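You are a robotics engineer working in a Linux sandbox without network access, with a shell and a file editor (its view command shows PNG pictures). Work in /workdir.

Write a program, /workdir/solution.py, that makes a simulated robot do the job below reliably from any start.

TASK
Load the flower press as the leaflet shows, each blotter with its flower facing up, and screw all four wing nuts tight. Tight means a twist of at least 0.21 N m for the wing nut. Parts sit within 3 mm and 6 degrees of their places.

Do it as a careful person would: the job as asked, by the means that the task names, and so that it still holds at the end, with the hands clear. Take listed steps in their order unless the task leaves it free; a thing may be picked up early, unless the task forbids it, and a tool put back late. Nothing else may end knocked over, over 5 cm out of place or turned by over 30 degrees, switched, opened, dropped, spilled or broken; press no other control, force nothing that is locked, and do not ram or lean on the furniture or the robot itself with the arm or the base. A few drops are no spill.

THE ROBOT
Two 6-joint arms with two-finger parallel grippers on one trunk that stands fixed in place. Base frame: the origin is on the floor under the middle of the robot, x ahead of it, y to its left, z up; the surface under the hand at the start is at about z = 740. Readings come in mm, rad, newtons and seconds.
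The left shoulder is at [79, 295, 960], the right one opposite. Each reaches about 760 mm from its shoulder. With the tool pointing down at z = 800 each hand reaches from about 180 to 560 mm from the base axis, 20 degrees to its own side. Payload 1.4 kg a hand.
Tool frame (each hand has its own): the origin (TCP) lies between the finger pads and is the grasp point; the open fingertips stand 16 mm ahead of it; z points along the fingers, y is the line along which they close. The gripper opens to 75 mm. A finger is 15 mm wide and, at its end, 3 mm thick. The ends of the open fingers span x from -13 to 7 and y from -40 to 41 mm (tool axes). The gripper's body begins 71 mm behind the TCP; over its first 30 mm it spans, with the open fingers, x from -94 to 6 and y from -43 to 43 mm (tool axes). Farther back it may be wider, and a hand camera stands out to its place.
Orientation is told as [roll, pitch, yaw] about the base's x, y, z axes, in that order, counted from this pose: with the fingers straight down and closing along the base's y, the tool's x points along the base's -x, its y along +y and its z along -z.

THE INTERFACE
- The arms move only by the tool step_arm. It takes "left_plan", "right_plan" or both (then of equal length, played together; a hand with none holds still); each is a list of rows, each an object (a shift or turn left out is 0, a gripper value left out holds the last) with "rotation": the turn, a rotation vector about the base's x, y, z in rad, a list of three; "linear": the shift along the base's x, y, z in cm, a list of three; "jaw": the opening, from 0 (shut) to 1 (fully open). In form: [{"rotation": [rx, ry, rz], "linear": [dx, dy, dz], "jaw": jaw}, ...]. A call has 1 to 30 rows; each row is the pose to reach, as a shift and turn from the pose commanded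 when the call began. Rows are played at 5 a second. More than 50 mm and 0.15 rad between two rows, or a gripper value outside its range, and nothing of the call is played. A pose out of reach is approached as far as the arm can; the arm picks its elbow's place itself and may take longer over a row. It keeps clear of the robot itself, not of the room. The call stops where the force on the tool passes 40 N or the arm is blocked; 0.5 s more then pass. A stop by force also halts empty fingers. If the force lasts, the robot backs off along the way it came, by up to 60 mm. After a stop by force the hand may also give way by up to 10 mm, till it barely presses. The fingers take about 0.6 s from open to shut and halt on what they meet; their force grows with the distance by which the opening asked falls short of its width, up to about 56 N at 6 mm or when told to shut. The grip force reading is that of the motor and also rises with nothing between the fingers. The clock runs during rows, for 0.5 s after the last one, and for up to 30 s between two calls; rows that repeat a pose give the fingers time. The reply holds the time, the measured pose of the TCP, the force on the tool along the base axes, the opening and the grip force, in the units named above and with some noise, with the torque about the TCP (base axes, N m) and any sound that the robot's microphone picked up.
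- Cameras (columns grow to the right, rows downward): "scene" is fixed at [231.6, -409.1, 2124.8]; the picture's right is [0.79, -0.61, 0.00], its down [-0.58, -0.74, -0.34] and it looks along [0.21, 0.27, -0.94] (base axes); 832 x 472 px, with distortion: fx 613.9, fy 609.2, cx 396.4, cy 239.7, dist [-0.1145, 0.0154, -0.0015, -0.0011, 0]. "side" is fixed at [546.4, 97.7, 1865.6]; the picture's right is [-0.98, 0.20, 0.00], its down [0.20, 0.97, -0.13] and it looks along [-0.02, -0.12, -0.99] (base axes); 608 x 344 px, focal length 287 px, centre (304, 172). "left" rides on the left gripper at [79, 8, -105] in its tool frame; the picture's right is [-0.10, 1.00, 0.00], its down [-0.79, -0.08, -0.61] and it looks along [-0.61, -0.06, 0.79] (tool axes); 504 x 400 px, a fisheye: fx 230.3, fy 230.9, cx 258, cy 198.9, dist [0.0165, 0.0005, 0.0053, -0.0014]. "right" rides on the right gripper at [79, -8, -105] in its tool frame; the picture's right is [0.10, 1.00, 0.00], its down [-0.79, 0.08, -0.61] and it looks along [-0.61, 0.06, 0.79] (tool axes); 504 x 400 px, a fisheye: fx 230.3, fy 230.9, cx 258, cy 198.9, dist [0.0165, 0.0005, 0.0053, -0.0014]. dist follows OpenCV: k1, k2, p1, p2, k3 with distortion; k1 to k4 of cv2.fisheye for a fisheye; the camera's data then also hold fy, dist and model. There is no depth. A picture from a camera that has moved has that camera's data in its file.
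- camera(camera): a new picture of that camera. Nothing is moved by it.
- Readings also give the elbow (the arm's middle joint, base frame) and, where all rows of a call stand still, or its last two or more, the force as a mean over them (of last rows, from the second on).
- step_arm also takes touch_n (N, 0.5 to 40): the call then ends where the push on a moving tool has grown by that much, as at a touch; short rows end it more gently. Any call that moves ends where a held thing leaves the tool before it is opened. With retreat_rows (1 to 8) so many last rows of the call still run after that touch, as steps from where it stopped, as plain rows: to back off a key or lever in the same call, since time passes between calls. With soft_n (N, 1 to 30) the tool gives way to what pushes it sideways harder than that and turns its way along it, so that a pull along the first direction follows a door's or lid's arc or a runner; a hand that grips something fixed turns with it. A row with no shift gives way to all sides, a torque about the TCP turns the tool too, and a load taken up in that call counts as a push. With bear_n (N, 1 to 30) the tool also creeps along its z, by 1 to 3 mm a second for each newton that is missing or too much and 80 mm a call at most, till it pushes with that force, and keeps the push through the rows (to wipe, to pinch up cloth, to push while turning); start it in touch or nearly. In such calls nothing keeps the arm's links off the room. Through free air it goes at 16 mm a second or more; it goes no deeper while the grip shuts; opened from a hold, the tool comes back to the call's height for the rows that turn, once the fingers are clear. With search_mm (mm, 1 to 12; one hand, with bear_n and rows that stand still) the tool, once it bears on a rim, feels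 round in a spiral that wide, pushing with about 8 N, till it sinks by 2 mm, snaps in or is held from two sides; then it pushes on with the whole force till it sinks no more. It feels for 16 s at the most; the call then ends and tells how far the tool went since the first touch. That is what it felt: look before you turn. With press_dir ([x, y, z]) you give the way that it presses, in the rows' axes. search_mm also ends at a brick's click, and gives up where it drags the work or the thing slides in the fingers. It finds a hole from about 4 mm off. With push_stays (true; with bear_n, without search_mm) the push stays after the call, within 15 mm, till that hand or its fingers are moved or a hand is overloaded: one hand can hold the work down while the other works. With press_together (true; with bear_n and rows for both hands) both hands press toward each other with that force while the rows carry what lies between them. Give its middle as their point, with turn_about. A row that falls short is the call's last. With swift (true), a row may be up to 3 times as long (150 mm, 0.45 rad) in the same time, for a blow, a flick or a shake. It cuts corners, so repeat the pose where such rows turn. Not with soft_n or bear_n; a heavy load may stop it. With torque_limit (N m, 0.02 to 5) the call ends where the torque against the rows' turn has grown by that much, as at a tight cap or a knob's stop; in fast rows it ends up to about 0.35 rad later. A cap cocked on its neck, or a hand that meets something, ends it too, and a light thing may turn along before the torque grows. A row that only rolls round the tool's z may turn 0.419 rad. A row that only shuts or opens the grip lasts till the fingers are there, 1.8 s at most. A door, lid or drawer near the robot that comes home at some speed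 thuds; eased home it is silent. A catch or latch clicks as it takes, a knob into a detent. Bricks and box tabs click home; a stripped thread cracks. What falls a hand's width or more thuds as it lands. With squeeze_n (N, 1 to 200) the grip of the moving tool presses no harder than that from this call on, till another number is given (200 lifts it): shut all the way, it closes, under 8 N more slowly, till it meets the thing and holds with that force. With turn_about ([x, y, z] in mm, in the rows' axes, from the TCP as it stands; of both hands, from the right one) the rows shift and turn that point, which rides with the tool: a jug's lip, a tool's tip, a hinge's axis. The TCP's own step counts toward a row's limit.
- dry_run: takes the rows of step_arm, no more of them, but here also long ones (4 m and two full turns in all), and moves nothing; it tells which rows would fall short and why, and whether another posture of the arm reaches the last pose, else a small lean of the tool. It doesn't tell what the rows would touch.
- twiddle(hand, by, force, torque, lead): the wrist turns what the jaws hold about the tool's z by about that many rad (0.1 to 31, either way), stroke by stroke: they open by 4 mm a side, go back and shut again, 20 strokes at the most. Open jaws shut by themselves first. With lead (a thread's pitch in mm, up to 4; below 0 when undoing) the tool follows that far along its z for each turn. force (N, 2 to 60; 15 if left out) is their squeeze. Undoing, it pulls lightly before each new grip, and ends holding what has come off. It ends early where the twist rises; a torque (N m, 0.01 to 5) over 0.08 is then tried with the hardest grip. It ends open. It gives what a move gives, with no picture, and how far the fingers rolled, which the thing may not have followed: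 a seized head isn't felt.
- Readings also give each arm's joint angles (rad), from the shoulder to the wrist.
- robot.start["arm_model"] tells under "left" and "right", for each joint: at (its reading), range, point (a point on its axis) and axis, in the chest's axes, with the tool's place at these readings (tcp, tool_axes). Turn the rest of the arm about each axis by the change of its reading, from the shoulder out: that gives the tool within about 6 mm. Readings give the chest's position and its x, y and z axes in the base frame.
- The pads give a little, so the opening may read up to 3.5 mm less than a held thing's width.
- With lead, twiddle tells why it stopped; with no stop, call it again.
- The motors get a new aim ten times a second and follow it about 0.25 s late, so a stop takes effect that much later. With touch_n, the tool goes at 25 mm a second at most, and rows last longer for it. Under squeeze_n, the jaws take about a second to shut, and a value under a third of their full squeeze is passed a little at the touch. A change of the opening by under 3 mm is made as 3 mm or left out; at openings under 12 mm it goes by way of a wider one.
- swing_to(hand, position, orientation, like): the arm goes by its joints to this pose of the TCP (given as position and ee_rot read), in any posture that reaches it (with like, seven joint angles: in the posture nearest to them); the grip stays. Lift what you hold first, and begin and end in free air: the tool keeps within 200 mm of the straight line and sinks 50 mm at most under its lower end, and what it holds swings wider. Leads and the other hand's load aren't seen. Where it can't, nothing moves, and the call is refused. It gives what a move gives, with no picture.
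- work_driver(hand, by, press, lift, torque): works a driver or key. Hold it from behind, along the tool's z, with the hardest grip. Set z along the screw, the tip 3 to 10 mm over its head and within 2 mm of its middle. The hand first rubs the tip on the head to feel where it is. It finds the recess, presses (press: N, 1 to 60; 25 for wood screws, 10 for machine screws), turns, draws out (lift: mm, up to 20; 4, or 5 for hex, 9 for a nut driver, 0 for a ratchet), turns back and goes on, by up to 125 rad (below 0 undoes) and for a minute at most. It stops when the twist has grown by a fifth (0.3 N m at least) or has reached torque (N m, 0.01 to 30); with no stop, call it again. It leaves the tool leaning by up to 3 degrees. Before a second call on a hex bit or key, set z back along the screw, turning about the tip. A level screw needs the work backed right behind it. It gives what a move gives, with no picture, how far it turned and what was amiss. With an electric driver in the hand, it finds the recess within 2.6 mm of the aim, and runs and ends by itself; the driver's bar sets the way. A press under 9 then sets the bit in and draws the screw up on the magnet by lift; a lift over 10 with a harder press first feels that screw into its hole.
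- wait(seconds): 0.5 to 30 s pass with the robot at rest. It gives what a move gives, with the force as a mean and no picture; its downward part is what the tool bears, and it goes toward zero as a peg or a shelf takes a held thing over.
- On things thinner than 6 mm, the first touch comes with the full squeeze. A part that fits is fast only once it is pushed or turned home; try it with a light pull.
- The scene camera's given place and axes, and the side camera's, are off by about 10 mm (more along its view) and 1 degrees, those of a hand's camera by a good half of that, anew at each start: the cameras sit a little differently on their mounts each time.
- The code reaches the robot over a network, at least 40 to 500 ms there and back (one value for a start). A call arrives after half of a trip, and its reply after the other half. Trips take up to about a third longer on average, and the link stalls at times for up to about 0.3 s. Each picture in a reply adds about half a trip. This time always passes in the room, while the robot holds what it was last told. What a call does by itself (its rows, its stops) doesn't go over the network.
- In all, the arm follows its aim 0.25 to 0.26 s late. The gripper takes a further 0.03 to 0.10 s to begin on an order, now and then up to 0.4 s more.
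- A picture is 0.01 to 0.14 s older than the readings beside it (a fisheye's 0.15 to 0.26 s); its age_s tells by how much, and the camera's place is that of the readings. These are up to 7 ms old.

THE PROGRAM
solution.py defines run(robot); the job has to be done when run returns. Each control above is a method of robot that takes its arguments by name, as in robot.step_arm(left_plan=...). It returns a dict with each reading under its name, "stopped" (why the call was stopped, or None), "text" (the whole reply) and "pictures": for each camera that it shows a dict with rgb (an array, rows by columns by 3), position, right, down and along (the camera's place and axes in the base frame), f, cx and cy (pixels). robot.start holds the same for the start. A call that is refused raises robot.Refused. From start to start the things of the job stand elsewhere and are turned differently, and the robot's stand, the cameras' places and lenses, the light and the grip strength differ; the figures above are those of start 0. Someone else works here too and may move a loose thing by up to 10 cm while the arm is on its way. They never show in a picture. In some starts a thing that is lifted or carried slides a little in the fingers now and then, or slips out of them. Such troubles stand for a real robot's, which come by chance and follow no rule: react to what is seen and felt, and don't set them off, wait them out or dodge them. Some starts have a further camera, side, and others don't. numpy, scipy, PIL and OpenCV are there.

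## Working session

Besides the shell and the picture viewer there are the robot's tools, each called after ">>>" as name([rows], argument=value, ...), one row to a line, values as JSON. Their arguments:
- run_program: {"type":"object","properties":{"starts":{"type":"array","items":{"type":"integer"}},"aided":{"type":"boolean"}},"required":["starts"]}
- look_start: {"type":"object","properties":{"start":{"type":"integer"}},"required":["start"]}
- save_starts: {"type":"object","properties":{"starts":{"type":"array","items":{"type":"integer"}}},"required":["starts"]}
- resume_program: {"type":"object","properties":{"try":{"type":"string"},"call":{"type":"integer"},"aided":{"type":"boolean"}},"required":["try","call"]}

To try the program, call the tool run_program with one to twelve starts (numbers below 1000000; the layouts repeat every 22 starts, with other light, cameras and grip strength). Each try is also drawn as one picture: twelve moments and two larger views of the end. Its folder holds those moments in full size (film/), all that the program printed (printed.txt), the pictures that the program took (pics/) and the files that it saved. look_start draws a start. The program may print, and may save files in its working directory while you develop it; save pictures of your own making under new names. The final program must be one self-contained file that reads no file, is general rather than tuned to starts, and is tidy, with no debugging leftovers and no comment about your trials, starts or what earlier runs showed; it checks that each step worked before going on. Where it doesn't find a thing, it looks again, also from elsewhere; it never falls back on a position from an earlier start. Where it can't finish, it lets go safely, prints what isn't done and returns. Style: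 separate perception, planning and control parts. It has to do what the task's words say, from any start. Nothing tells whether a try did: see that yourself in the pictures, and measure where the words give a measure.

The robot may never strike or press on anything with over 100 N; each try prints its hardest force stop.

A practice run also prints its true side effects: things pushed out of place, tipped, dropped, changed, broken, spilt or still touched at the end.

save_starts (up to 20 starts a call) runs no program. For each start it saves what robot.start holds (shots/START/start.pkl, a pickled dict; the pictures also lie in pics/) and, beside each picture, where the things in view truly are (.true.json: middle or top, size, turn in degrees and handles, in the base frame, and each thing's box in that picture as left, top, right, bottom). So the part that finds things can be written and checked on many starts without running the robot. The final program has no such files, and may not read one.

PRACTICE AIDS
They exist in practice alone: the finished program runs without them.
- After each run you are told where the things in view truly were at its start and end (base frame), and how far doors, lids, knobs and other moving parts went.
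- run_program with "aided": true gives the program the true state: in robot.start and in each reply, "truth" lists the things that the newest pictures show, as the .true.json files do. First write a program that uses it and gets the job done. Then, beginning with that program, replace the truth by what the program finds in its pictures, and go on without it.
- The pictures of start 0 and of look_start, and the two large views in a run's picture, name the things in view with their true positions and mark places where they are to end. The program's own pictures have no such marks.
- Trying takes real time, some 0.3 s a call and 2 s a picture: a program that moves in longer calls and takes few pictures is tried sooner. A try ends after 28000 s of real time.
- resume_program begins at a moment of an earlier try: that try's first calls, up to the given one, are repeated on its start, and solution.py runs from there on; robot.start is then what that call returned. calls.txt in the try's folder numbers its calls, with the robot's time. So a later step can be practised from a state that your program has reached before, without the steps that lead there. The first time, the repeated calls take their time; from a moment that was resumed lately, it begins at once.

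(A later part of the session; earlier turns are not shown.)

```bash
cd /workdir && cat src/p6_skills.py
```

```text
# ======================================================================================
# Control: looking round, moving parts and turning nuts
# ======================================================================================

class Scout:
    """Takes the hands' cameras to where things can be seen."""

    SEARCH_POINTS = grid([520.0, 610.0, 420.0, 300.0], np.arange(-480, 481, 120.0), TABLE_Z).reshape(-1, 3)

    def __init__(self, finder, crew):
        self.finder, self.scene, self.crew = finder, finder.scene, crew

    def look_at(self, point, distance, seek=INVENTORY, swing=0.0, arm=None):
        """Looks at the point with this arm, or else the nearer; the hand, or None if there is no such viewpoint."""
        for arm in [arm] if arm else sorted(self.scene.arms.values(), key=lambda other: abs(other.points[0, 1] - point[1])):
            pose = viewpoint(arm, np.asarray(point, float), distance, swing)
            if pose is not None:
                hand = self.crew.call(arm)
                hand.travel(pose, opening=FULL_OPENING)
                hand.look(seek)
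                return hand
        return None

    def calibrate(self, hand):
        """Calibrates a hand's camera, before other backgrounds too if the fingers stand out badly."""
        fits, nominal = [], hand.arm.mount
        for x, y, pitch in ((460, 250, 0.25), (420, 350, 0.45), (270, 330, 0.0)):
            hand.arm.mount = nominal
            hand.travel(tool_pose([x, y * hand.arm.side, 900], 0, pitch))
            fits.append((hand.calibrate_camera(), hand.arm.mount))
            if fits[-1][0] > 0.52:
                break
        hand.arm.mount = max(fits, key=lambda fit: fit[0])[1]

    def survey(self):
        """Each hand finds its tray; both find the base, which ties their estimates together; then come the parts."""
        scene, finder = self.scene, self.finder
        for hand in self.crew.hands:
            if hand.arm not in finder.found_by.values():
                self.calibrate(self.crew.call(hand.arm))
            for x, y in ((470, 320), (470, 220), (420, 400), (540, 320), (400, 250)):
                if not any(finder.found_by[tray] is hand.arm for tray in scene.known("tray")):
                    self.look_at([x, y * hand.arm.side, TABLE_Z], 230, ("tray",) + PLATES, arm=hand.arm)
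        if scene.missing("tray"):
            raise Setback("a tray isn't to be seen")
        lane = np.mean([apply(tray.pose, [0, -TRAY_Y, 0]) for tray in scene.known("tray")], axis=0)
        arms = sorted(scene.arms.values(), key=lambda arm: -abs(arm.points[0, 1] - lane[1]))
        for (back, distance), arm in itertools.product(((30, 190), (60, 150), (110, 200), (0, 220), (180, 200)), arms):
            if not finder.linked and not (scene.base.found and finder.found_by[scene.base] is arm):
                hand = self.look_at((scene.base.position if scene.base.found else lane) - [back, 0, 0], distance, ["base"], arm=arm)
                if hand and scene.base.found and finder.found_by[scene.base] is not arm:
                    finder.link(hand.view, arm)
        if not finder.linked:
            raise Setback("the base isn't to be seen by both hands")
        for tray in scene.known("tray"):
            for x in (-70, 40):
                self.look_at(apply(tray.pose, [x, SMALL_PARTS_Y, 0]), 130)

    def find(self, kind, count=1):
        """Looks round, first where such things were last seen, until so many loose ones are known."""
        if len(self.scene.loose(kind)) >= count:
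            return
        hints = [body.position * [1, 1, 0] + UP * TABLE_Z for body in self.scene.missing(kind) if body in self.finder.found_by]
        hints += [apply(tray.pose, [x, SMALL_PARTS_Y, 0]) for tray in self.scene.known("tray") for x in (70, -40) if kind in BRASS]
        nearest = hints[0] if hints else np.array([500.0, 0.0, TABLE_Z])
        points = hints + sorted(self.SEARCH_POINTS, key=lambda point: np.linalg.norm(point - nearest))
        for swing, point in itertools.product((0.0, 0.7, -0.7), points):
            self.look_at(point, 135 if kind in BRASS else 190, swing=swing)
            if len(self.scene.loose(kind)) >= count:
                return
        raise Setback(f"no {kind} is to be seen")

    def inspect(self, body):
        """Settles from several close views what a stray brass thing is and how it lies."""
        spot, sightings = apply(body.pose, body.points.mean(0)), []
        for other in self.scene.loose(*BRASS):
            if np.linalg.norm(other.position - body.position) < 12:
                self.scene.lose(other)
        for swing in (0.9, -0.9, 0.0):
            hand = self.look_at(spot, 85, (), swing) or self.look_at(spot, 110, (), swing / 2)
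            if hand:
                sightings.append((hand.view, self.finder.brass_evidence(hand.view, hand.arm)))
                arm = hand.arm
        if not (sightings and self.finder.adopt(sightings, arm, spot, body)):
            raise Setback(f"the {body.kind} isn't where it was seen")


class Handler:
    """Picks parts up, threads them onto the studs or puts them down, and slides the base."""

    def __init__(self, finder, crew):
        self.finder, self.scene, self.crew = finder, finder.scene, crew
        self.failed = []

    def _see(self, hand, *bodies, seek=()):
        """Looks, once more if need be, and insists that the bodies are where they are thought to be."""
        for _ in range(2):
            hand.look(seek)
            doubtful = [body for body in bodies if not self.finder.borne_out(body)]
            if not doubtful:
                return
        if doubtful[0].carrier is None:
            self.scene.lose(doubtful[0])
        raise Setback(f"the {doubtful[0].kind} isn't where it should be")

    def pick(self, grasp):
        hand, body, planned = self.crew.call(grasp.arm), grasp.body, grasp.pose
        self.failed.append(planned)

        def follow(distance, angle):
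            """Moves the grasp along with the body's estimate, unless that has changed by more than this."""
            earlier = grasp.pose
            change = twist_between(earlier, grasp.follow())
            if np.linalg.norm(change[:3]) > distance or np.linalg.norm(change[3:]) > angle or hand.arm.room(grasp.pose) < 0:
                raise Setback(f"the {body.kind} lies otherwise than planned for")
            if grasp.go_deep(self.scene.relief(body), 1) < 0.04:
                raise Setback(f"there is no room to take the {body.kind}")
            return grasp.pose

        tolerance = min(grasp.slack / 5, 1.8 if body.kind in PLATES else 1.3)
        hand.travel(raised(planned, 60), opening=grasp.opening)
        self._see(hand, body, seek=INVENTORY)
        hand.descend(raised(follow(25, 0.45), 30), 10.0)
        self._see(hand, body)
        hand.settle(raised(follow(10, 0.3), 14), 2 * tolerance)
        hand.settle(grasp.pose, tolerance, touch=grasp.grounded)
        hand.look()
        if np.abs(follow(6, 0.35)[:3, 3] - hand.pose[:3, 3]).max() > 1.4 * tolerance:
            if hand.settle(grasp.pose, tolerance, touch=grasp.grounded) > 3.5:
                raise Setback(f"the fingers don't get round the {body.kind}")
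        hand.set_opening(0, SQUEEZE.get(body.kind, 10.0))
        if not grasp.suits(hand.arm.opening):
            self.scene.loosen(body, spread(3, 0.2, 0.002, 0.1))
            raise Setback(f"the fingers didn't get hold of the {body.kind}")
        self._take(hand, grasp)
        hand.glide([raised(hand.commanded, height) for height in (0, 0, 12, 32)], [1.0, 1.0, 3.0, 10.0])
        if body.kind in BRASS and not lies_over(body):
            hand.set_opening(0, FIRM_SQUEEZE[body.kind])
        if lies_over(body):
            hand.look()
        else:
            self._see(hand, body)
        self.failed.clear()

    def _take(self, hand, grasp):
        """Enters the body as held, centred between the pads and squared to them."""
        body, middle, closing = grasp.body, grasp.line[:3, 3], hand.pose[:3, 1]
        axis = body.pose[:3, 2] if grasp.by_hub else grasp.line[:3, 1]
        pose = swung(body.pose, middle, np.cross(axis, closing) * np.sign(axis @ closing) * (body.kind != "washer"))
        pose = shifted(pose, closing * ((hand.pose[:3, 3] - middle) @ closing))
        loose = 4.0 if lies_over(body) else 1.0
        self.scene.reset(body, pose, np.array([1.0, 0.5, 0.6, 0.02, 0.03, 0.03]) * loose, hand.arm)

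    def thread(self, hand, seat):
        """Brings the held part over its studs, finds them, slides it down and lets it go."""
        scene, body, base = self.scene, hand.held, self.scene.base
        holes = holes_of(body.kind)
        entry = raised(seat, STUD_TOP + underside(body.kind) - seat[2, 3])

        def goal(height):
            return base.pose @ raised(entry, height) @ inverse(body.local)

        def gaps():
            """Looks; how far the holes are beside their studs' tips, and how high over them."""
            self._see(hand, body, base)
            if hand.arm.room(goal(0), goal(25)) < 0 or abs(np.arcsin(goal(0)[2, 0])) > PITCHES[-1] + 0.1:
                raise Setback(f"the {body.kind} has turned in the fingers")
            offsets = apply(inverse(base.pose) @ body.pose, holes) - apply(entry, holes)
            return np.linalg.norm(offsets[:, :2], axis=1).max(), offsets[:, 2].max()

        scene.loosen(base, spread(1.0, 0, 0, 0.01))
        hand.travel(goal(32), speed=28.0)
        scene.loosen(body, spread(0.4, 0.4, 0.01, 0.01))
        gaps()
        hand.descend(goal(11), 7.0)
        gaps()
        misses = 0
        for attempt in range(18):
            aim = base.pose[:3, :3] @ (0.45 * np.sqrt(max(misses - 1, 0)) * np.array([np.cos(2.4 * misses), np.sin(2.4 * misses), 0]))
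            hand.descend(shifted(goal(3), aim), 3.0)
            if gaps()[0] > 1.0 + np.linalg.norm(aim) + 0.1 * attempt:
                continue
            hand.descend(shifted(goal(-9), aim), 3.0, may_touch=True)
            beside, height = gaps()
            if beside < 2.5 and height > -3.5:
                if body.kind in BRASS and height > -2.5:
                    scene.impose_height(body, holes[0], base.position[2] + STUD_TOP - 0.3, 0.4)
                hand.stir(4.0)
                beside, height = gaps()
            if beside < 2.5 and height < -3.5:
                return self._let_slide(hand, body, seat, goal, gaps)
            misses += 1
        raise Setback(f"the {body.kind} doesn't find its studs")

    def _let_slide(self, hand, body, seat, goal, gaps):
        """Lowers a threaded part till the fingertips are just over what lies below, or a nut meets the thread."""
        scene = self.scene
        tips = apply(inverse(body.local), hand_points(round(hand.arm.opening), round(hand.arm.opening))[0])
        below = max(-tips[:, 2].min() - underside(body.kind), 0.0)
        height = -11.0 if body.kind == "nut" else seat[2, 3] - underside(body.kind) - STUD_TOP + below + 1.5
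        if height < -9:
            hand.glide([nudged(hand.reading_for(goal(height)), hand.lag)], 5.0)
            if body.kind != "nut" and gaps()[1] > height + 4:
                hand.stir(3.0)
        if body.kind == "nut":
            local = inverse(scene.base.pose) @ body.pose
            seat = level_pose(*seat[:2, 3], local[2, 3], yaw_of(local))
        hand.set_opening(min(hand.arm.opening / body.squash + 12, FULL_OPENING))
        body.squash = 1.0
        scene.reset(body, scene.base.pose @ seat, spread(0.4, 1.0, 0.005, 0.1 if body.kind == "nut" else 0.005), scene.base)
        hand.shift(TRAVEL_Z - 20 - hand.pose[2, 3])
        try:
            self._see(hand, body)
        except Setback:
            scene.lose(body)
            raise

    def put_down(self, hand, near, reserved):
        body = hand.held
        goal = plan_putting_down(self.scene, hand.arm, body, near, reserved)
        if goal is None:
            raise Setback(f"there is no free place for the {body.kind}")
        hand.travel(raised(goal, 45), speed=28.0)
        hand.look()
        hand.descend(raised(goal, 12), 8.0)
        hand.descend(raised(goal, -2), 3.0, may_touch=True)
        hand.set_opening(min(hand.arm.opening / body.squash + 14, FULL_OPENING))
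        rest = level_pose(*body.position[:2], TABLE_Z + underside(body.kind), heading_of(body.pose))
        self.scene.lose(body)
        self.scene.sight(body, hand.arm, rest, spread(3, 0.2, 0.002, 0.1))
        hand.shift(50)

    def push(self, body, arm, poses, shift):
        """Sweeps the body along with the fingertips, and takes it to have gone by the shift."""
        hand = self.crew.call(arm)
        self.failed.append(poses[0])
        hand.travel(raised(poses[0], 45), opening=PUSH_OPENING)
        hand.look()
        hand.descend(raised(poses[0], 16), 8.0)
        hand.look()
        hand.settle(poses[0], 2.0, touch=True)
        try:
            hand.glide([nudged(hand.reading_for(pose), hand.lag) for pose in poses[1:]], 4.0)
        finally:
            self.scene.sight(body, arm, shifted(body.pose, shift), spread(4, 1, 0.2, 0.3))
        hand.glide([hand.reading, raised(hand.reading, 40)], 10.0)

    def slide_base(self, poses):
        """Slides the base along the poses, with the fingers spread inside it."""
        scene, base = self.scene, self.scene.base
        plan = plan_base_grip(scene, poses)
        if plan is None:
            raise Setback("no hand reaches the base")
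        arm, local, (entering, holding) = plan
        hand = self.crew.call(arm)
        hand.travel(raised(base.pose @ local, 65), opening=entering)
        self._see(hand, base, seek=INVENTORY)
        hand.descend(raised(base.pose @ local, 32), 10.0)
        self._see(hand, base)
        if np.linalg.norm(base.position - poses[0][:3, 3]) > 15:
            raise Setback("the base stands otherwise than planned for")
        if hand.settle(base.pose @ local, 2.0, 7.0) > 5:
            raise Setback("the fingers don't get into the base")
        hand.set_opening(holding)
        scene.reset(base, base.pose, spread(1.5, 1, 0.01, 0.02), arm)
        try:
            for stretch in [poses[first:first + 6] for first in range(1, len(poses), 6)]:
                hand.move(*(pose @ local for pose in stretch), speed=12.0)
                scene.loosen(base, spread(1.5, 1, 0.01, 0.03))
                scene.unsettle(arm, 1.0)
                hand.look()
            rest = np.clip(poses[-1][:3, 3] - base.position, -20, 20) * [1, 1, 0]
            hand.glide([shifted(hand.commanded, rest)], 6.0)
            hand.glide([hand.reading], 6.0)
        finally:
            hand.set_opening(entering)
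            pose = level_pose(*base.position[:2], TABLE_Z, yaw_of(base.pose))
            scene.sight(base, arm, pose, spread(3, 0, 0, 0.03))
            hand.shift(70)
        self._see(hand, base, seek=INVENTORY)


class Screwer:
    """Runs wing nuts down by their wing tips, and tightens them with the pads across the hub."""

    # The torques are as read, which includes about 0.04 N m of the wrist's own friction.
    SEATING_TORQUE, BEARING_TORQUE, TIGHT_TORQUE = 0.12, 0.15, 0.34
    PRESS, STEP, PAD_PLAY = 30.0, 0.07, 0.33

    def __init__(self, finder, crew):
        self.finder, self.scene, self.crew = finder, finder.scene, crew

    def _axis(self, nut):
        """The top of the nut's hub, taken to be on its stud."""
        x, y, z = nut.local[:3, 3]
        return apply(self.scene.base.pose, [np.sign(x) * HOLE_X, np.sign(y) * STUD_Y, z])

    def _grip_pose(self, nut, yaw, depth=5.0):
        """The upright tool with its fingertips so deep beside the hub, which keeps them off the washer."""
        return tool_pose(self._axis(nut) - depth * UP, yaw) @ make_pose([1.5, 0, -FINGER_REACH])

    def _see(self, hand, nut, turned=0.0):
        """Looks at the nut after the hand may have turned it by so much."""
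        scene = self.scene
        scene.reset(nut, make_pose(self._axis(nut), turn(UP * (yaw_of(nut.pose) + turned))),
                    spread(0.15, 0.5, 0.003, 0.1), scene.base)
        scene.loosen(scene.base, spread(0.7, 0, 0, 0.015))
        for _ in range(2):
            hand.look()
            if self.finder.borne_out(scene.base) and (self.finder.borne_out(nut) or self.finder.find_wings(hand.view, hand.arm, nut)):
                return
        raise Setback("the nut isn't to be seen on its stud")

    def _approach(self, nut, offset, opening, depth=5.0):
        """Brings the better hand round the nut, closing at this angle to its wings; the hand and its range of yaws."""
        arm, (low, high) = turning_arm(self.scene, np.sign(nut.local[1::-1, 3]))
        if high - low < 2.0:
            raise Setback("no hand can turn the nut where the base stands")
        hand = self.crew.call(arm)

        def goal(height):
            return raised(self._grip_pose(nut, self._first_yaw(nut, offset, high), depth), height)

        hand.travel(goal(40), opening=opening)
        self._see(hand, nut)
        hand.travel(goal(30))
        hand.descend(goal(18), 6.0)
        self._see(hand, nut)
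        yaw = heading_of(hand.pose) + wrap(heading_of(goal(0)) - heading_of(hand.pose), np.pi)
        hand.settle(self._grip_pose(nut, yaw, depth), 1.2)
        return hand, low, high

    @staticmethod
    def _first_yaw(nut, offset, high):
        """The highest yaw in range at which the pads close at this angle to the wings."""
        return high - (high - yaw_of(nut.pose) - offset) % np.pi

    def _sweep(self, hand, nut, angle, sink=0.0, **options):
        """Turns the hand about the stud, aiming off in height as on a descent."""
        start = heading_of(hand.pose)
        yaws = start + angle * np.linspace(0, 1, int(abs(angle) / 0.33) + 2)[1:]
        commands = [raised(hand.reading_for(self._grip_pose(nut, yaw)), hand.lag[2] - sink) for yaw in yaws]
        return hand.play(commands + commands[-1:], swift=True, **options)

    def run_down(self, nut, seat):
        """Turns the nut by half turns until it bears on its washer."""
        hand, low, high = self._approach(nut, 0.0, 46.0)
        for stroke in range(26):
            hand.set_opening(0, SQUEEZE["nut"])
            start, gripped = heading_of(hand.pose), hand.arm.opening > 24
            angle = -min(np.pi, start - low) if gripped else 0.0
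            free = self._sweep(hand, nut, angle, 4.0 if stroke < 3 else 0.0, torque_limit=self.SEATING_TORQUE)
            turned = heading_of(hand.pose) - start
            hand.set_opening(46.0)
            nut.restore(nut.local, np.r_[UP * turned / (2 * np.pi), np.zeros(3)])
            self._see(hand, nut, turned)
            if not free and nut.local[2, 3] < seat[2, 3] + 2.0:
                return hand.shift(30)
            self._sweep(hand, nut, self._first_yaw(nut, 0.0, high) - heading_of(hand.pose))
            hand.lag[2] += np.clip(0.7 * (self._grip_pose(nut, 0)[2, 3] - hand.pose[2, 3]), -2, 2)
        raise Setback("the nut doesn't come down on its washer")

    def _turn_in_place(self, hand, nut, angle):
        """Swings the command slowly about the stud, whatever it presses with."""
        pivot = hand.commanded[:3, 3] + self._axis(nut) - hand.pose[:3, 3]
        axis = hand.reading[:3, :3] @ hand.pose[:3, :3].T @ UP
        hand.glide([swung(hand.commanded, pivot, axis * angle)], 5.0, self.STEP / 2, hold=2)

    def _turn_until(self, hand, nut, torque, last_yaw):
        """Turns in small steps until the nut resists with this torque, the yaw is reached or the base turns along."""
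        scene, base_yaw, felt = self.scene, yaw_of(self.scene.base.pose), [hand.twist_torque]
        while heading_of(hand.pose) > last_yaw + self.STEP and len(felt) < 60:
            self._turn_in_place(hand, nut, -self.STEP * (0.6 if felt[-1] > 0.2 else 1.0))
            felt.append(hand.twist_torque)
            if np.mean(felt[-2:]) > torque or felt[-1] > 1.3 * torque:
                return True
            if felt[-1] > 0.22:
                scene.loosen(scene.base, spread(1.5, 0, 0, 0.03))
                scene.loosen(nut, spread(0, 0.1, 0, 0.07))
                hand.look()
                if abs(wrap(yaw_of(scene.base.pose) - base_yaw)) > 0.12:
                    break
        return False

    def tighten(self, nut):
        """Turns the nut until it resists with the tight torque.

        Once the pads bear on the wings the hand presses down, which keeps the base from turning along.
        """
        for attempt in range(6):
            hand, low, _ = self._approach(nut, np.pi / 2, 34.0, 3.5 - attempt % 2)
            hand.set_opening(0)
            if not 8 < hand.arm.opening < 16:
                raise Setback("the pads don't lie on the nut's hub")
            hand.shift(hand.reading[2, 3] - hand.commanded[2, 3])
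            start, tight = heading_of(hand.pose), False
            if self._turn_until(hand, nut, self.BEARING_TORQUE, low):
                press = self.PRESS + 4 * attempt
                hand.shift(-press, 8.0)
                tight = self._turn_until(hand, nut, self.TIGHT_TORQUE, max(low, heading_of(hand.pose) - 0.8))
                self._turn_in_place(hand, nut, self.STEP)
                hand.shift(press, 8.0)
            hand.set_opening(34.0)
            hand.shift(30)
            self._see(hand, nut, min(heading_of(hand.pose) - start + self.PAD_PLAY, 0.0))
            if tight:
                return
        raise Setback("the nut doesn't come tight")
```

```bash
cd /workdir && cat harness.py stub.sh build.py tr.py ss.py zoom.py off.py ed.py
```

```text
"""dev harness: trace, snapshots, checkpoints. solution.py = stub that calls harness.run"""
import sys, os, pickle, time, traceback, json
sys.path.insert(0,'/workdir')
import lib
from dev import *
T0=time.time(); TR=None; R=None; JOB=None; CFG={}
def log(*a):
    TR.write('#%d '%R.n+' '.join(str(x) for x in a)+'\n'); TR.flush()
def where():
    return '>'.join(f.name for f in traceback.extract_stack() if f.filename.endswith('lib.py') and f.name not in('run','carry_out','look','play','glide','<lambda>','_see'))
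def ints(v): return '['+','.join('%.0f'%x for x in v)+']'
def f1(v): return '['+','.join('%.1f'%x for x in np.ravel(v))+']'
class Rec:
    def __init__(self,robot):
        self.r=robot; self.start=robot.start; self.Refused=robot.Refused; self.n=0; self.last=robot.start; self.lastpic={}; self.clock=0
    def __reduce__(self): return (int,())
    def __getattr__(self,k):
        f=getattr(self.r,k)
        def g(**kw):
            if time.time()-T0>CFG.get('real',9000) or self.clock>CFG.get('sim',4500) or os.path.exists('/workdir/STOP'): log('TIMEOUT'); raise Stop()
            try: rep=f(**kw)
            except self.Refused as e:
                self.n+=1; log('REFUSED',e,where()); raise
            self.n+=1; self.clock=rep.get('clock',self.clock)
            if k=='camera': self.lastpic=rep; return rep
            self.last=rep
            extra=[l for l in rep['text'].split('\n') if not l.startswith(('left','right','chest','clock','head'))]
            h='left' if 'left_plan' in kw else 'right'
            log('   mv',h[0],len(kw.get(h+'_plan',[])),f1(rep[h+'_position']),'w%.1f'%rep[h+'_width'],'F',ints(rep[h+'_force']),'T%.2f'%rep[h+'_torque'][2],where(),*(['!!',rep.get('stopped'),extra] if extra or rep.get('stopped') else []))
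            return rep
        return g
ABS=[]
_abs=Scene.absorb
def absorb(self,view,arm,bodies,*a):
    r=_abs(self,view,arm,bodies,*a); c='a' if len(bodies)>len(self.riding_on(self.base)) or not bodies else bodies[0].kind[0]; ABS.append((c.upper() if r>=(a[0] if a else .4) else c)+('%d'%(r*100) if c=='a' else '')); return r
Scene.absorb=absorb
def light(sc):
    ix={m:i for i,m in enumerate(sc.members)}
    return sc.covariance[np.triu_indices(len(sc.covariance))],[{k:(ix.get(v) if k=='carrier' else v) for k,v in vars(m).items() if k not in('boxes','edges','parts','points') or isinstance(m,Arm)} for m in sc.members]
_look=Hand.look
def look(self,seek=()):
    sc=self.scene; before=set(sc.known()); t=time.process_time()
    pickle.dump(light(sc),open('c/l%04d.pkl'%(R.n+1),'wb')); ref=min(sc.known() or [self],key=lambda b:np.linalg.norm(b.pose[:3,3]-self.pose[:3,3])+1e3*(b is self.held)); p0=inverse(ref.pose)@self.pose; del ABS[:]
    _look(self,seek)
    inn=twist_between(p0,inverse(ref.pose)@self.pose)
    now=set(sc.known()); truth=R.lastpic.get('truth')
    s='look %s %s'%(self.name[0],where())+''.join(' +'+b.kind+ints(b.position) for b in now-before)+''.join(' -'+b.kind+ints(b.position) for b in before-now)
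    s+=' | '+' '.join('%s%.2f'%(b.kind[:3],b.support) for b in sc.known() if b.seen>10 and (b.support<0.5 or b is sc.base or b is self.held))
    b=self.held
    if b is not None: s+=' | held '+f1(b.local[:3,3])
    if b is not None and b is not sc.base and sc.base.found and np.linalg.norm(b.position-sc.base.position)<130:
        loc=inverse(sc.base.pose)@b.pose; s+=' rel '+f1(loc[:3,3])+' lean%.0f'%np.degrees(lean_of(loc))
        if truth:
            tb=versus(sc.base,truth); tt=versus(b,truth)
            if tb and tt:
                B=level_pose(*(np.array(tb[0]['centre'])-[0,0,34]),np.radians(tb[0]['yaw'])); B=B@level_pose(0,0,0,np.pi/2*round(wrap(yaw_of(sc.base.pose)-yaw_of(B))/(np.pi/2)))
                s+=' true '+f1(apply(inverse(B),tt[0]['centre']))+' tilt%.0f'%tt[0]['tilt']
    log(s,'inn%.1f/%.1f'%(np.linalg.norm(inn[:3]),57.3*np.linalg.norm(inn[3:])),''.join(ABS),'%.1fs'%(time.process_time()-t))
    self.view.blockers=sc.blockers(); im=draw(self.view,sc.known(),1.5); cv2.putText(im,'%d %s'%(R.n,where()[-50:]),(6,20),0,0.55,(255,255,255),2)
    cv2.imwrite('s/%04d.jpg'%R.n,im,[cv2.IMWRITE_JPEG_QUALITY,85])
    if truth: open('truth.jsonl','a').write(json.dumps([R.n,[(t['name'],t['centre'],t['yaw'],t['tilt']) for t in truth]])+'\n')
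Hand.look=look
_desc=Hand.descend
def desc(self,goal,*a,**k):
    l0=self.lag.copy(); z0=self.pose[2,3]; _desc(self,goal,*a,**k); log('   desc',self.name[0],'from %.0f'%(z0-goal[2,3]),'miss',f1(twist_between(goal,self.pose)*[1,1,1,57.3,57.3,57.3]),'used',f1(l0[:3]),'lag',f1(twist_between(self.reading,self.commanded)[:3]))
Hand.descend=desc
_si=Setback.__init__
def sinit(self,*a): _si(self,*a); log('SETBACK',*a,where())
Setback.__init__=sinit
_pick=Handler.pick
def pick(self,g):
    log('PICK',g.body.kind,ints(g.body.position),'lean%.0f'%np.degrees(lean_of(g.body.pose)),'L' if g.arm is self.scene.arms['left'] else 'R','pitch%.2f along%d depth%.1f slack%d width%.1f padx%.1f head%.2f'%(g.pitch,g.along,g.depth,g.slack,g.width,g.pad_x,heading_of(g.pose)))
    return _pick(self,g)
Handler.pick=pick
_put=Handler.put_down
def put(self,hand,*a):
    b=hand.held; so=hand.set_opening
    def so2(*x,**k):
        log('PUT',b.kind,f1(b.position),'lean%.0f roll%.0f pitch%.2f yaw%.2f'%(np.degrees(lean_of(b.pose)),np.degrees(np.arcsin(b.pose[2,1])),np.arcsin(-hand.pose[2,0]),heading_of(hand.pose)),'low%.1f tips%.1f'%(apply(b.pose,b.points)[:,2].min(),fingertip_height(hand.pose))); return so(*x,**k)
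    hand.set_opening=so2
    try: return _put(self,hand,*a)
    finally: del hand.set_opening
Handler.put_down=put
_push=Handler.push
def push(self,b,arm,poses,shift):
    log('PUSH',b.kind,ints(b.position),ints(shift),[round(float(fingertip_height(p))) for p in poses]); return _push(self,b,arm,poses,shift)
Handler.push=push
_insp=Scout.inspect
def insp(self,b):
    _insp(self,b); log('INSPECT',b.kind,f1(b.position),'lean%.0f roll%.0f sup%.2f'%(np.degrees(lean_of(b.pose)),np.degrees(np.arcsin(b.pose[2,1])),b.support))
Scout.inspect=insp
_cal=Hand.calibrate_camera
def cal(self):
    n=self.arm.mount; s=_cal(self); log('CAL',self.name,'%.2f'%s,f1(twist_between(n,self.arm.mount)*[1,1,1,57.3,57.3,57.3])); return s
Hand.calibrate_camera=cal
class Stop(BaseException): pass
class Steps(list):
    def pop(self,i):
        r=list.pop(self,i); checkpoint(); return r
def checkpoint():
    j=JOB
    if not j.to_do: return
    views=[h.view for h in j.crew.hands]; tr=j.troubles; j.troubles=None
    for h in j.crew.hands: h.view=None
    pickle.dump((R.n,j),open('c/%04d.pkl'%R.n,'wb')); j.troubles=tr
    for h,v in zip(j.crew.hands,views): h.view=v
    log('STEP',j.to_do[0][0],'t=%d real=%d cpu=%d'%(R.clock,time.time()-T0,time.process_time()))
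    if CFG.get('stop') and CFG['stop'] in j.to_do[0][0]: raise Stop()
def run(robot,**cfg):
    global TR,R,JOB
    CFG.update(cfg); os.makedirs('s',exist_ok=True); os.makedirs('c',exist_ok=True)
    TR=open('trace.txt','w'); R=Rec(robot); t0=time.time()
    if cfg.get('resume'):
        R.n,JOB=pickle.load(open('/workdir/runs/'+cfg['resume']+'.pkl','rb')); JOB.troubles=(Setback,robot.Refused)
        for h in JOB.crew.hands: h.robot=R; h.take_in(robot.start)
    else:
        JOB=Job(R); JOB.to_do=Steps(JOB.to_do)
    if cfg.get('tries'): JOB.TRIES=cfg['tries']
    try:
        if cfg.get('script'): cfg['script'](JOB,R,log)
        else: JOB.carry_out()
        del JOB.to_do[1:]; JOB.finish()
    except Stop: print('stopped on purpose')
    except Exception: print(traceback.format_exc()[-1200:]); log('CRASH',traceback.format_exc())
    print('calls',R.n,'clock %d real %d'%(R.clock,time.time()-t0))
#!/bin/bash
# usage: stub.sh "resume='021_start7/c/0100',stop='washer'"
cd /workdir && python build.py && cat > solution.py <<F
import os, sys
os.environ['OMP_NUM_THREADS']='1'
sys.path.insert(0,'/workdir')
import harness
def run(robot): harness.run(robot,$1)
F
python -c "import harness"
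import glob,sys
def source(pattern='p*'): return ''.join(open(f).read() for f in sorted(glob.glob(f'/workdir/src/{pattern}.py')))
if __name__=='__main__':
    s=source()
    open('/workdir/lib.py','w').write(s)
    if len(sys.argv)>1:
        extra=''.join('\n\n'+open(f).read() for f in sys.argv[1:] if f!='final')
        open('/workdir/solution.py','w').write(s.rstrip()+'\n'+extra)
# tr.py run a b [filter]: compact trace
import sys,glob,re
f=glob.glob('/workdir/runs/'+sys.argv[1]+'*')[0]+'/trace.txt'; a,b=int(sys.argv[2]),int(sys.argv[3]); flt=sys.argv[4] if len(sys.argv)>4 else None
for l in open(f):
    m=re.match(r'#(\d+) ',l)
    if not m or not a<=int(m[1])<=b or (flt and not re.search(flt,l)): continue
    l=re.sub(r'\S*>(\w+>\w+)',r'\1',l); l=re.sub(r' +',' ',l); l=re.sub(r' [\d.]+s$','',l.rstrip()); l=re.sub(r'; the commanded pose.*','',l); l=re.sub(r'-0\.0\b','0',l); l=l.replace('.0,',',').replace('.0]',']')
    print(l[1:210])
# contact sheet of snapshots: ss.py run n1 n2 ... | a-b
import sys,glob,cv2,numpy as np,os
run=glob.glob('/workdir/runs/'+sys.argv[1]+'*')[0]; have=sorted(int(os.path.basename(f)[:4]) for f in glob.glob(run+'/s/*.jpg')); ns=[]
for a in sys.argv[2:]:
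    if '-' in a: lo,hi=map(int,a.split('-')); ns+=[n for n in have if lo<=n<=hi]
    else: ns.append(int(a))
ims=[cv2.imread(run+'/s/%04d.jpg'%n) for n in ns]; k=2 if len(ims)<=4 else 3 if len(ims)<=9 else 4
while len(ims)%k: ims.append(ims[0]*0)
im=np.vstack([np.hstack(ims[i:i+k]) for i in range(0,len(ims),k)]); s=min(1,1600/im.shape[1])
cv2.imwrite('/workdir/v/a.png',cv2.resize(im,None,fx=s,fy=s,interpolation=cv2.INTER_AREA)); print(ns)
# zoom.py run x,y,z n1 n2 ...  : crops round a point, with the brass estimate (as before the next look) drawn
from off import *
def crop(view,point,half=26,size=330,bodies=(),txt=''):
    c=view.project(np.array(point,float)); r=half*view.focal[0]/np.linalg.norm(view.eye-point); s=size/(2*r)
    M=np.array([[s,0,size/2-s*c[0]],[0,s,size/2-s*c[1]]]); im=cv2.warpAffine(np.clip(view.rgb*1.25,0,255).astype(np.uint8)[...,::-1].copy(),M,(size,size),flags=cv2.INTER_CUBIC)
    for kind,pose,col in bodies:
        for part in BRASS_PARTS[kind]:
            p=view.project(apply(pose,part))*s+M[:,2]; cv2.polylines(im,[cv2.convexHull(np.round(p*8).astype(np.int32))],True,col,1,cv2.LINE_AA,3)
    cv2.putText(im,txt,(4,14),0,0.45,(255,255,255),1); return im
def after(r,n):
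    sc,fd,arm,view=before(r,n); fd.observe(view,arm); view.pose=arm.pose@arm.mount; return sc,fd,arm,view
if __name__=='__main__':
    r=sys.argv[1]; P=np.array(eval(sys.argv[2]),float); ims=[]
    for n in map(int,sys.argv[3:]):
        sc,fd,arm,view=after(r,n); ims.append(crop(view,P,bodies=[(b.kind,b.pose,(0,255,0)) for b in sc.known(*BRASS)],txt='%d d%.0f'%(n,np.linalg.norm(view.eye-P))))
    sheet(ims,min(len(ims),4))
"""offline: rebuild scene/finder as they stood before a look"""
import glob,json,os,sys,time
from dev import *
def rundir(r): return glob.glob('/workdir/runs/'+r+'*')[0]
def looks(r): return sorted(int(os.path.basename(f)[1:5]) for f in glob.glob(rundir(r)+'/c/l*.pkl'))
def cams(r): return [int(l.split()[0]) for l in open(rundir(r)+'/calls.txt') if 'camera' in l]
def picture(r,n):
    d=rundir(r); fs=sorted((f for f in glob.glob(d+'/pics/*.png') if not os.path.basename(f).startswith('000')),key=lambda f:int(os.path.basename(f).split('_')[0]))
    f=fs[cams(r).index(n)]; p=json.load(open(f[:-4]+'.json')); p['rgb']=cv2.imread(f)[...,::-1]; return p,os.path.basename(f).split('_')[1][:-4]
START=pickle.load(open('/workdir/shots/8/start.pkl','rb'))
def before(r,n):
    sc=Scene(START); tri,ms=pickle.load(open(rundir(r)+'/c/l%04d.pkl'%n,'rb'))[:2]
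    C=np.zeros(sc.covariance.shape); C[np.triu_indices(len(C))]=tri; sc.covariance=C+np.triu(C,1).T
    for m,d in zip(sc.members,ms):
        for k,v in d.items(): setattr(m,k,(None if v is None else sc.members[v]) if k=='carrier' else v)
    for m in sc.inventory: m.boxes,m.edges=shape_of(m.kind)
    fd=Finder(sc); fd.linked=True; p,h=picture(r,n); arm=sc.arms[h]
    return sc,fd,arm,sc.view_from(arm,p)
def truth(r,n):
    for l in open(rundir(r)+'/truth.jsonl'):
        k,T=json.loads(l)
        if k==n: return [dict(name=a,centre=np.array(b),yaw=c,tilt=d) for a,b,c,d in T]
def sup(sc): return ' '.join('%s%.2f'%(b.kind[:2],b.support) for b in sc.known() if b.seen>10)
def sub(f,a,b):
    f=[g for g in __import__('glob').glob('/workdir/src/*.py') if g.split('/')[-1].split('_')[0]==f][0] if len(f)<4 else f
    s=open(f).read(); assert s.count(a)==1,(f,a[:70],s.count(a)); open(f,'w').write(s.replace(a,b))
```

```bash
cd /workdir && for s in 44 48; do echo == $s; python tr.py 028_start$s 0 9999 'STEP.*nut on|PICK nut|PUT|PUSH|INSPECT|SETBACK|TIMEOUT' | tail -62 | cut -c1-170; done
```

```text
== 44
314 SETBACK the board isn't where it should be thread>_let_slide
326 SETBACK the board isn't where it should be _load>pick
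337 SETBACK the board isn't where it should be _load>pick
349 SETBACK the board isn't where it should be _load>pick
358 SETBACK the board isn't where it should be _load>pick
484 STEP put the far left nut on t=974 real=1411 cpu=120
484 PICK nut [480,122,753] lean0 L pitch0.00 along0 depth7.5 slack13 width31.0 padx0.0 head-0.00
579 SETBACK the nut isn't to be seen on its stud _run_down>run_down
593 SETBACK the nut isn't to be seen on its stud _run_down>run_down
608 STEP put the near left nut on t=1225 real=2075 cpu=146
608 PICK nut [600,121,753] lean0 L pitch0.42 along0 depth5.7 slack13 width31.0 padx0.0 head-0.01
712 STEP put the far right nut on t=1420 real=3010 cpu=153
712 PICK nut [599,-148,753] lean0 R pitch0.36 along0 depth6.0 slack13 width31.0 padx0.0 head-0.01
816 STEP put the near right nut on t=1621 real=3710 cpu=161
822 INSPECT nut [631.3,-124.6,746.7] lean86 roll22 sup0.85
822 PUSH nut [631,-125,747] [0,48,0] [744, 744, 744, 744, 744, 740, 740]
835 INSPECT nut [647.1,-87.9,745.5] lean121 roll1 sup0.89
835 PICK nut [647,-88,746] lean121 R pitch0.66 along0 depth5.0 slack13 width9.9 padx0.0 head-0.03
853 PUT nut [350.4,-194.1,744.3] lean91 roll1 pitch0.66 yaw0.00 low737.9 tips744.0
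861 INSPECT nut [353.5,-194.3,746.4] lean88 roll6 sup0.70
861 PICK nut [353,-194,746] lean88 R pitch-0.30 along0 depth5.0 slack13 width30.8 padx0.0 head1.57
870 SETBACK the right hand stopped in row 1 (right hand): the held thing left the tool pick>set_opening
873 PICK nut [353,-195,747] lean92 R pitch0.06 along0 depth5.0 slack13 width8.0 padx0.0 head0.02
876 SETBACK the nut isn't where it should be _set_aside>pick
887 INSPECT nut [367,-237.3,745.4] lean123 roll0 sup0.92
887 PUSH nut [367,-237,745] [-12,0,0] [740, 740, 740, 740]
900 INSPECT nut [361,-235.7,746.5] lean91 roll3 sup0.69
900 PICK nut [361,-236,746] lean91 R pitch-0.54 along0 depth4.0 slack13 width30.9 padx0.0 head-1.05
909 SETBACK the right hand stopped in row 1 (right hand): the held thing left the tool pick>set_opening
912 PICK nut [361,-236,747] lean92 R pitch0.54 along0 depth3.5 slack13 width29.9 padx0.0 head1.84
915 SETBACK the nut isn't where it should be _set_aside>pick
926 INSPECT nut [355.2,-226.9,746.4] lean93 roll2 sup0.74
926 PUSH nut [355,-227,746] [-11,-5,0] [740, 740, 740, 740]
939 INSPECT nut [346.4,-229.5,746.4] lean92 roll2 sup0.76
939 PICK nut [346,-229,746] lean92 R pitch-0.54 along0 depth3.8 slack13 width31.0 padx0.0 head-0.46
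948 SETBACK the right hand stopped in row 1 (right hand): the held thing left the tool pick>set_opening
951 PICK nut [346,-230,746] lean92 R pitch-0.06 along0 depth5.9 slack13 width30.6 padx0.0 head-0.38
954 SETBACK the nut isn't where it should be _set_aside>pick
== 48
403 STEP put the far left nut on t=671 real=1032 cpu=68
403 PICK nut [432,-145,753] lean0 R pitch0.00 along0 depth7.5 slack13 width31.0 padx0.0 head0.01
490 SETBACK the nut isn't to be seen on its stud _run_down>run_down
510 SETBACK the nut isn't to be seen on its stud _run_down>run_down
525 STEP put the near left nut on t=898 real=1573 cpu=82
525 PICK nut [552,-143,753] lean0 R pitch0.24 along0 depth6.5 slack13 width31.0 padx0.0 head0.00
628 STEP put the far right nut on t=1094 real=2073 cpu=90
634 INSPECT nut [543.2,112.6,751.4] lean91 roll3 sup0.78
634 PICK nut [543,113,751] lean91 L pitch0.18 along0 depth5.0 slack13 width8.0 padx3.5 head-1.02
649 PUT nut [349.9,195.9,746.8] lean90 roll-0 pitch0.42 yaw0.00 low740.4 tips747.8
657 INSPECT nut [351,195.7,746.6] lean91 roll17 sup0.78
657 PICK nut [351,196,747] lean91 L pitch-0.42 along0 depth6.2 slack13 width30.5 padx-3.5 head1.57
671 PUT nut [352.3,194.8,749.2] lean30 roll7 pitch0.66 yaw-0.00 low739.1 tips741.1
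679 INSPECT nut [344.1,196.1,748] lean1 roll0 sup0.73
679 PICK nut [344,196,748] lean1 L pitch0.00 along0 depth7.5 slack13 width31.0 padx0.0 head0.34
778 STEP put the near right nut on t=1389 real=2759 cpu=110
785 INSPECT nut [583.2,192.8,746.6] lean89 roll20 sup0.73
785 PICK nut [583,193,747] lean89 L pitch0.30 along0 depth5.0 slack13 width8.0 padx3.5 head0.02
800 PUT nut [350.1,195.6,746.2] lean87 roll2 pitch0.66 yaw0.00 low739.5 tips744.9
808 INSPECT nut [346,195.4,746.4] lean90 roll0 sup0.26
808 PICK nut [346,195,746] lean90 L pitch-0.54 along0 depth4.0 slack13 width31.0 padx0.0 head1.57
817 SETBACK the left hand stopped in row 1 (left hand): the held thing left the tool pick>set_opening
820 PICK nut [346,196,746] lean93 L pitch0.66 along0 depth5.3 slack13 width31.0 padx3.5 head-1.56
824 SETBACK the nut isn't where it should be _set_aside>pick
835 INSPECT nut [354.5,187.9,745.4] lean122 roll-0 sup0.96
835 PUSH nut [355,188,745] [-12,0,0] [740, 740, 740, 740]
848 INSPECT nut [342.5,187.9,746.4] lean92 roll-3 sup0.72
848 PICK nut [343,188,746] lean92 L pitch-0.54 along0 depth3.8 slack13 width31.0 padx0.0 head1.03
857 SETBACK the left hand stopped in row 1 (left hand): the held thing left the tool pick>set_opening
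860 PICK nut [342,188,746] lean93 L pitch0.54 along0 depth5.1 slack13 width30.8 padx3.5 head-2.13
873 SETBACK the left hand stopped in row 5 (left hand): the held thing left the tool travel>move
882 INSPECT nut [394.5,168.2,748] lean2 roll1 sup0.65
882 PICK nut [394,168,748] lean2 L pitch0.00 along0 depth3.0 slack13 width31.0 padx0.0 head0.48
895 SETBACK the nut has turned in the fingers thread>gaps
901 PUT nut [334.1,-153.4,808.6] lean6 roll-0 pitch0.67 yaw-0.00 low800.0 tips804.4
912 SETBACK the nut isn't where it was seen _load>inspect
```

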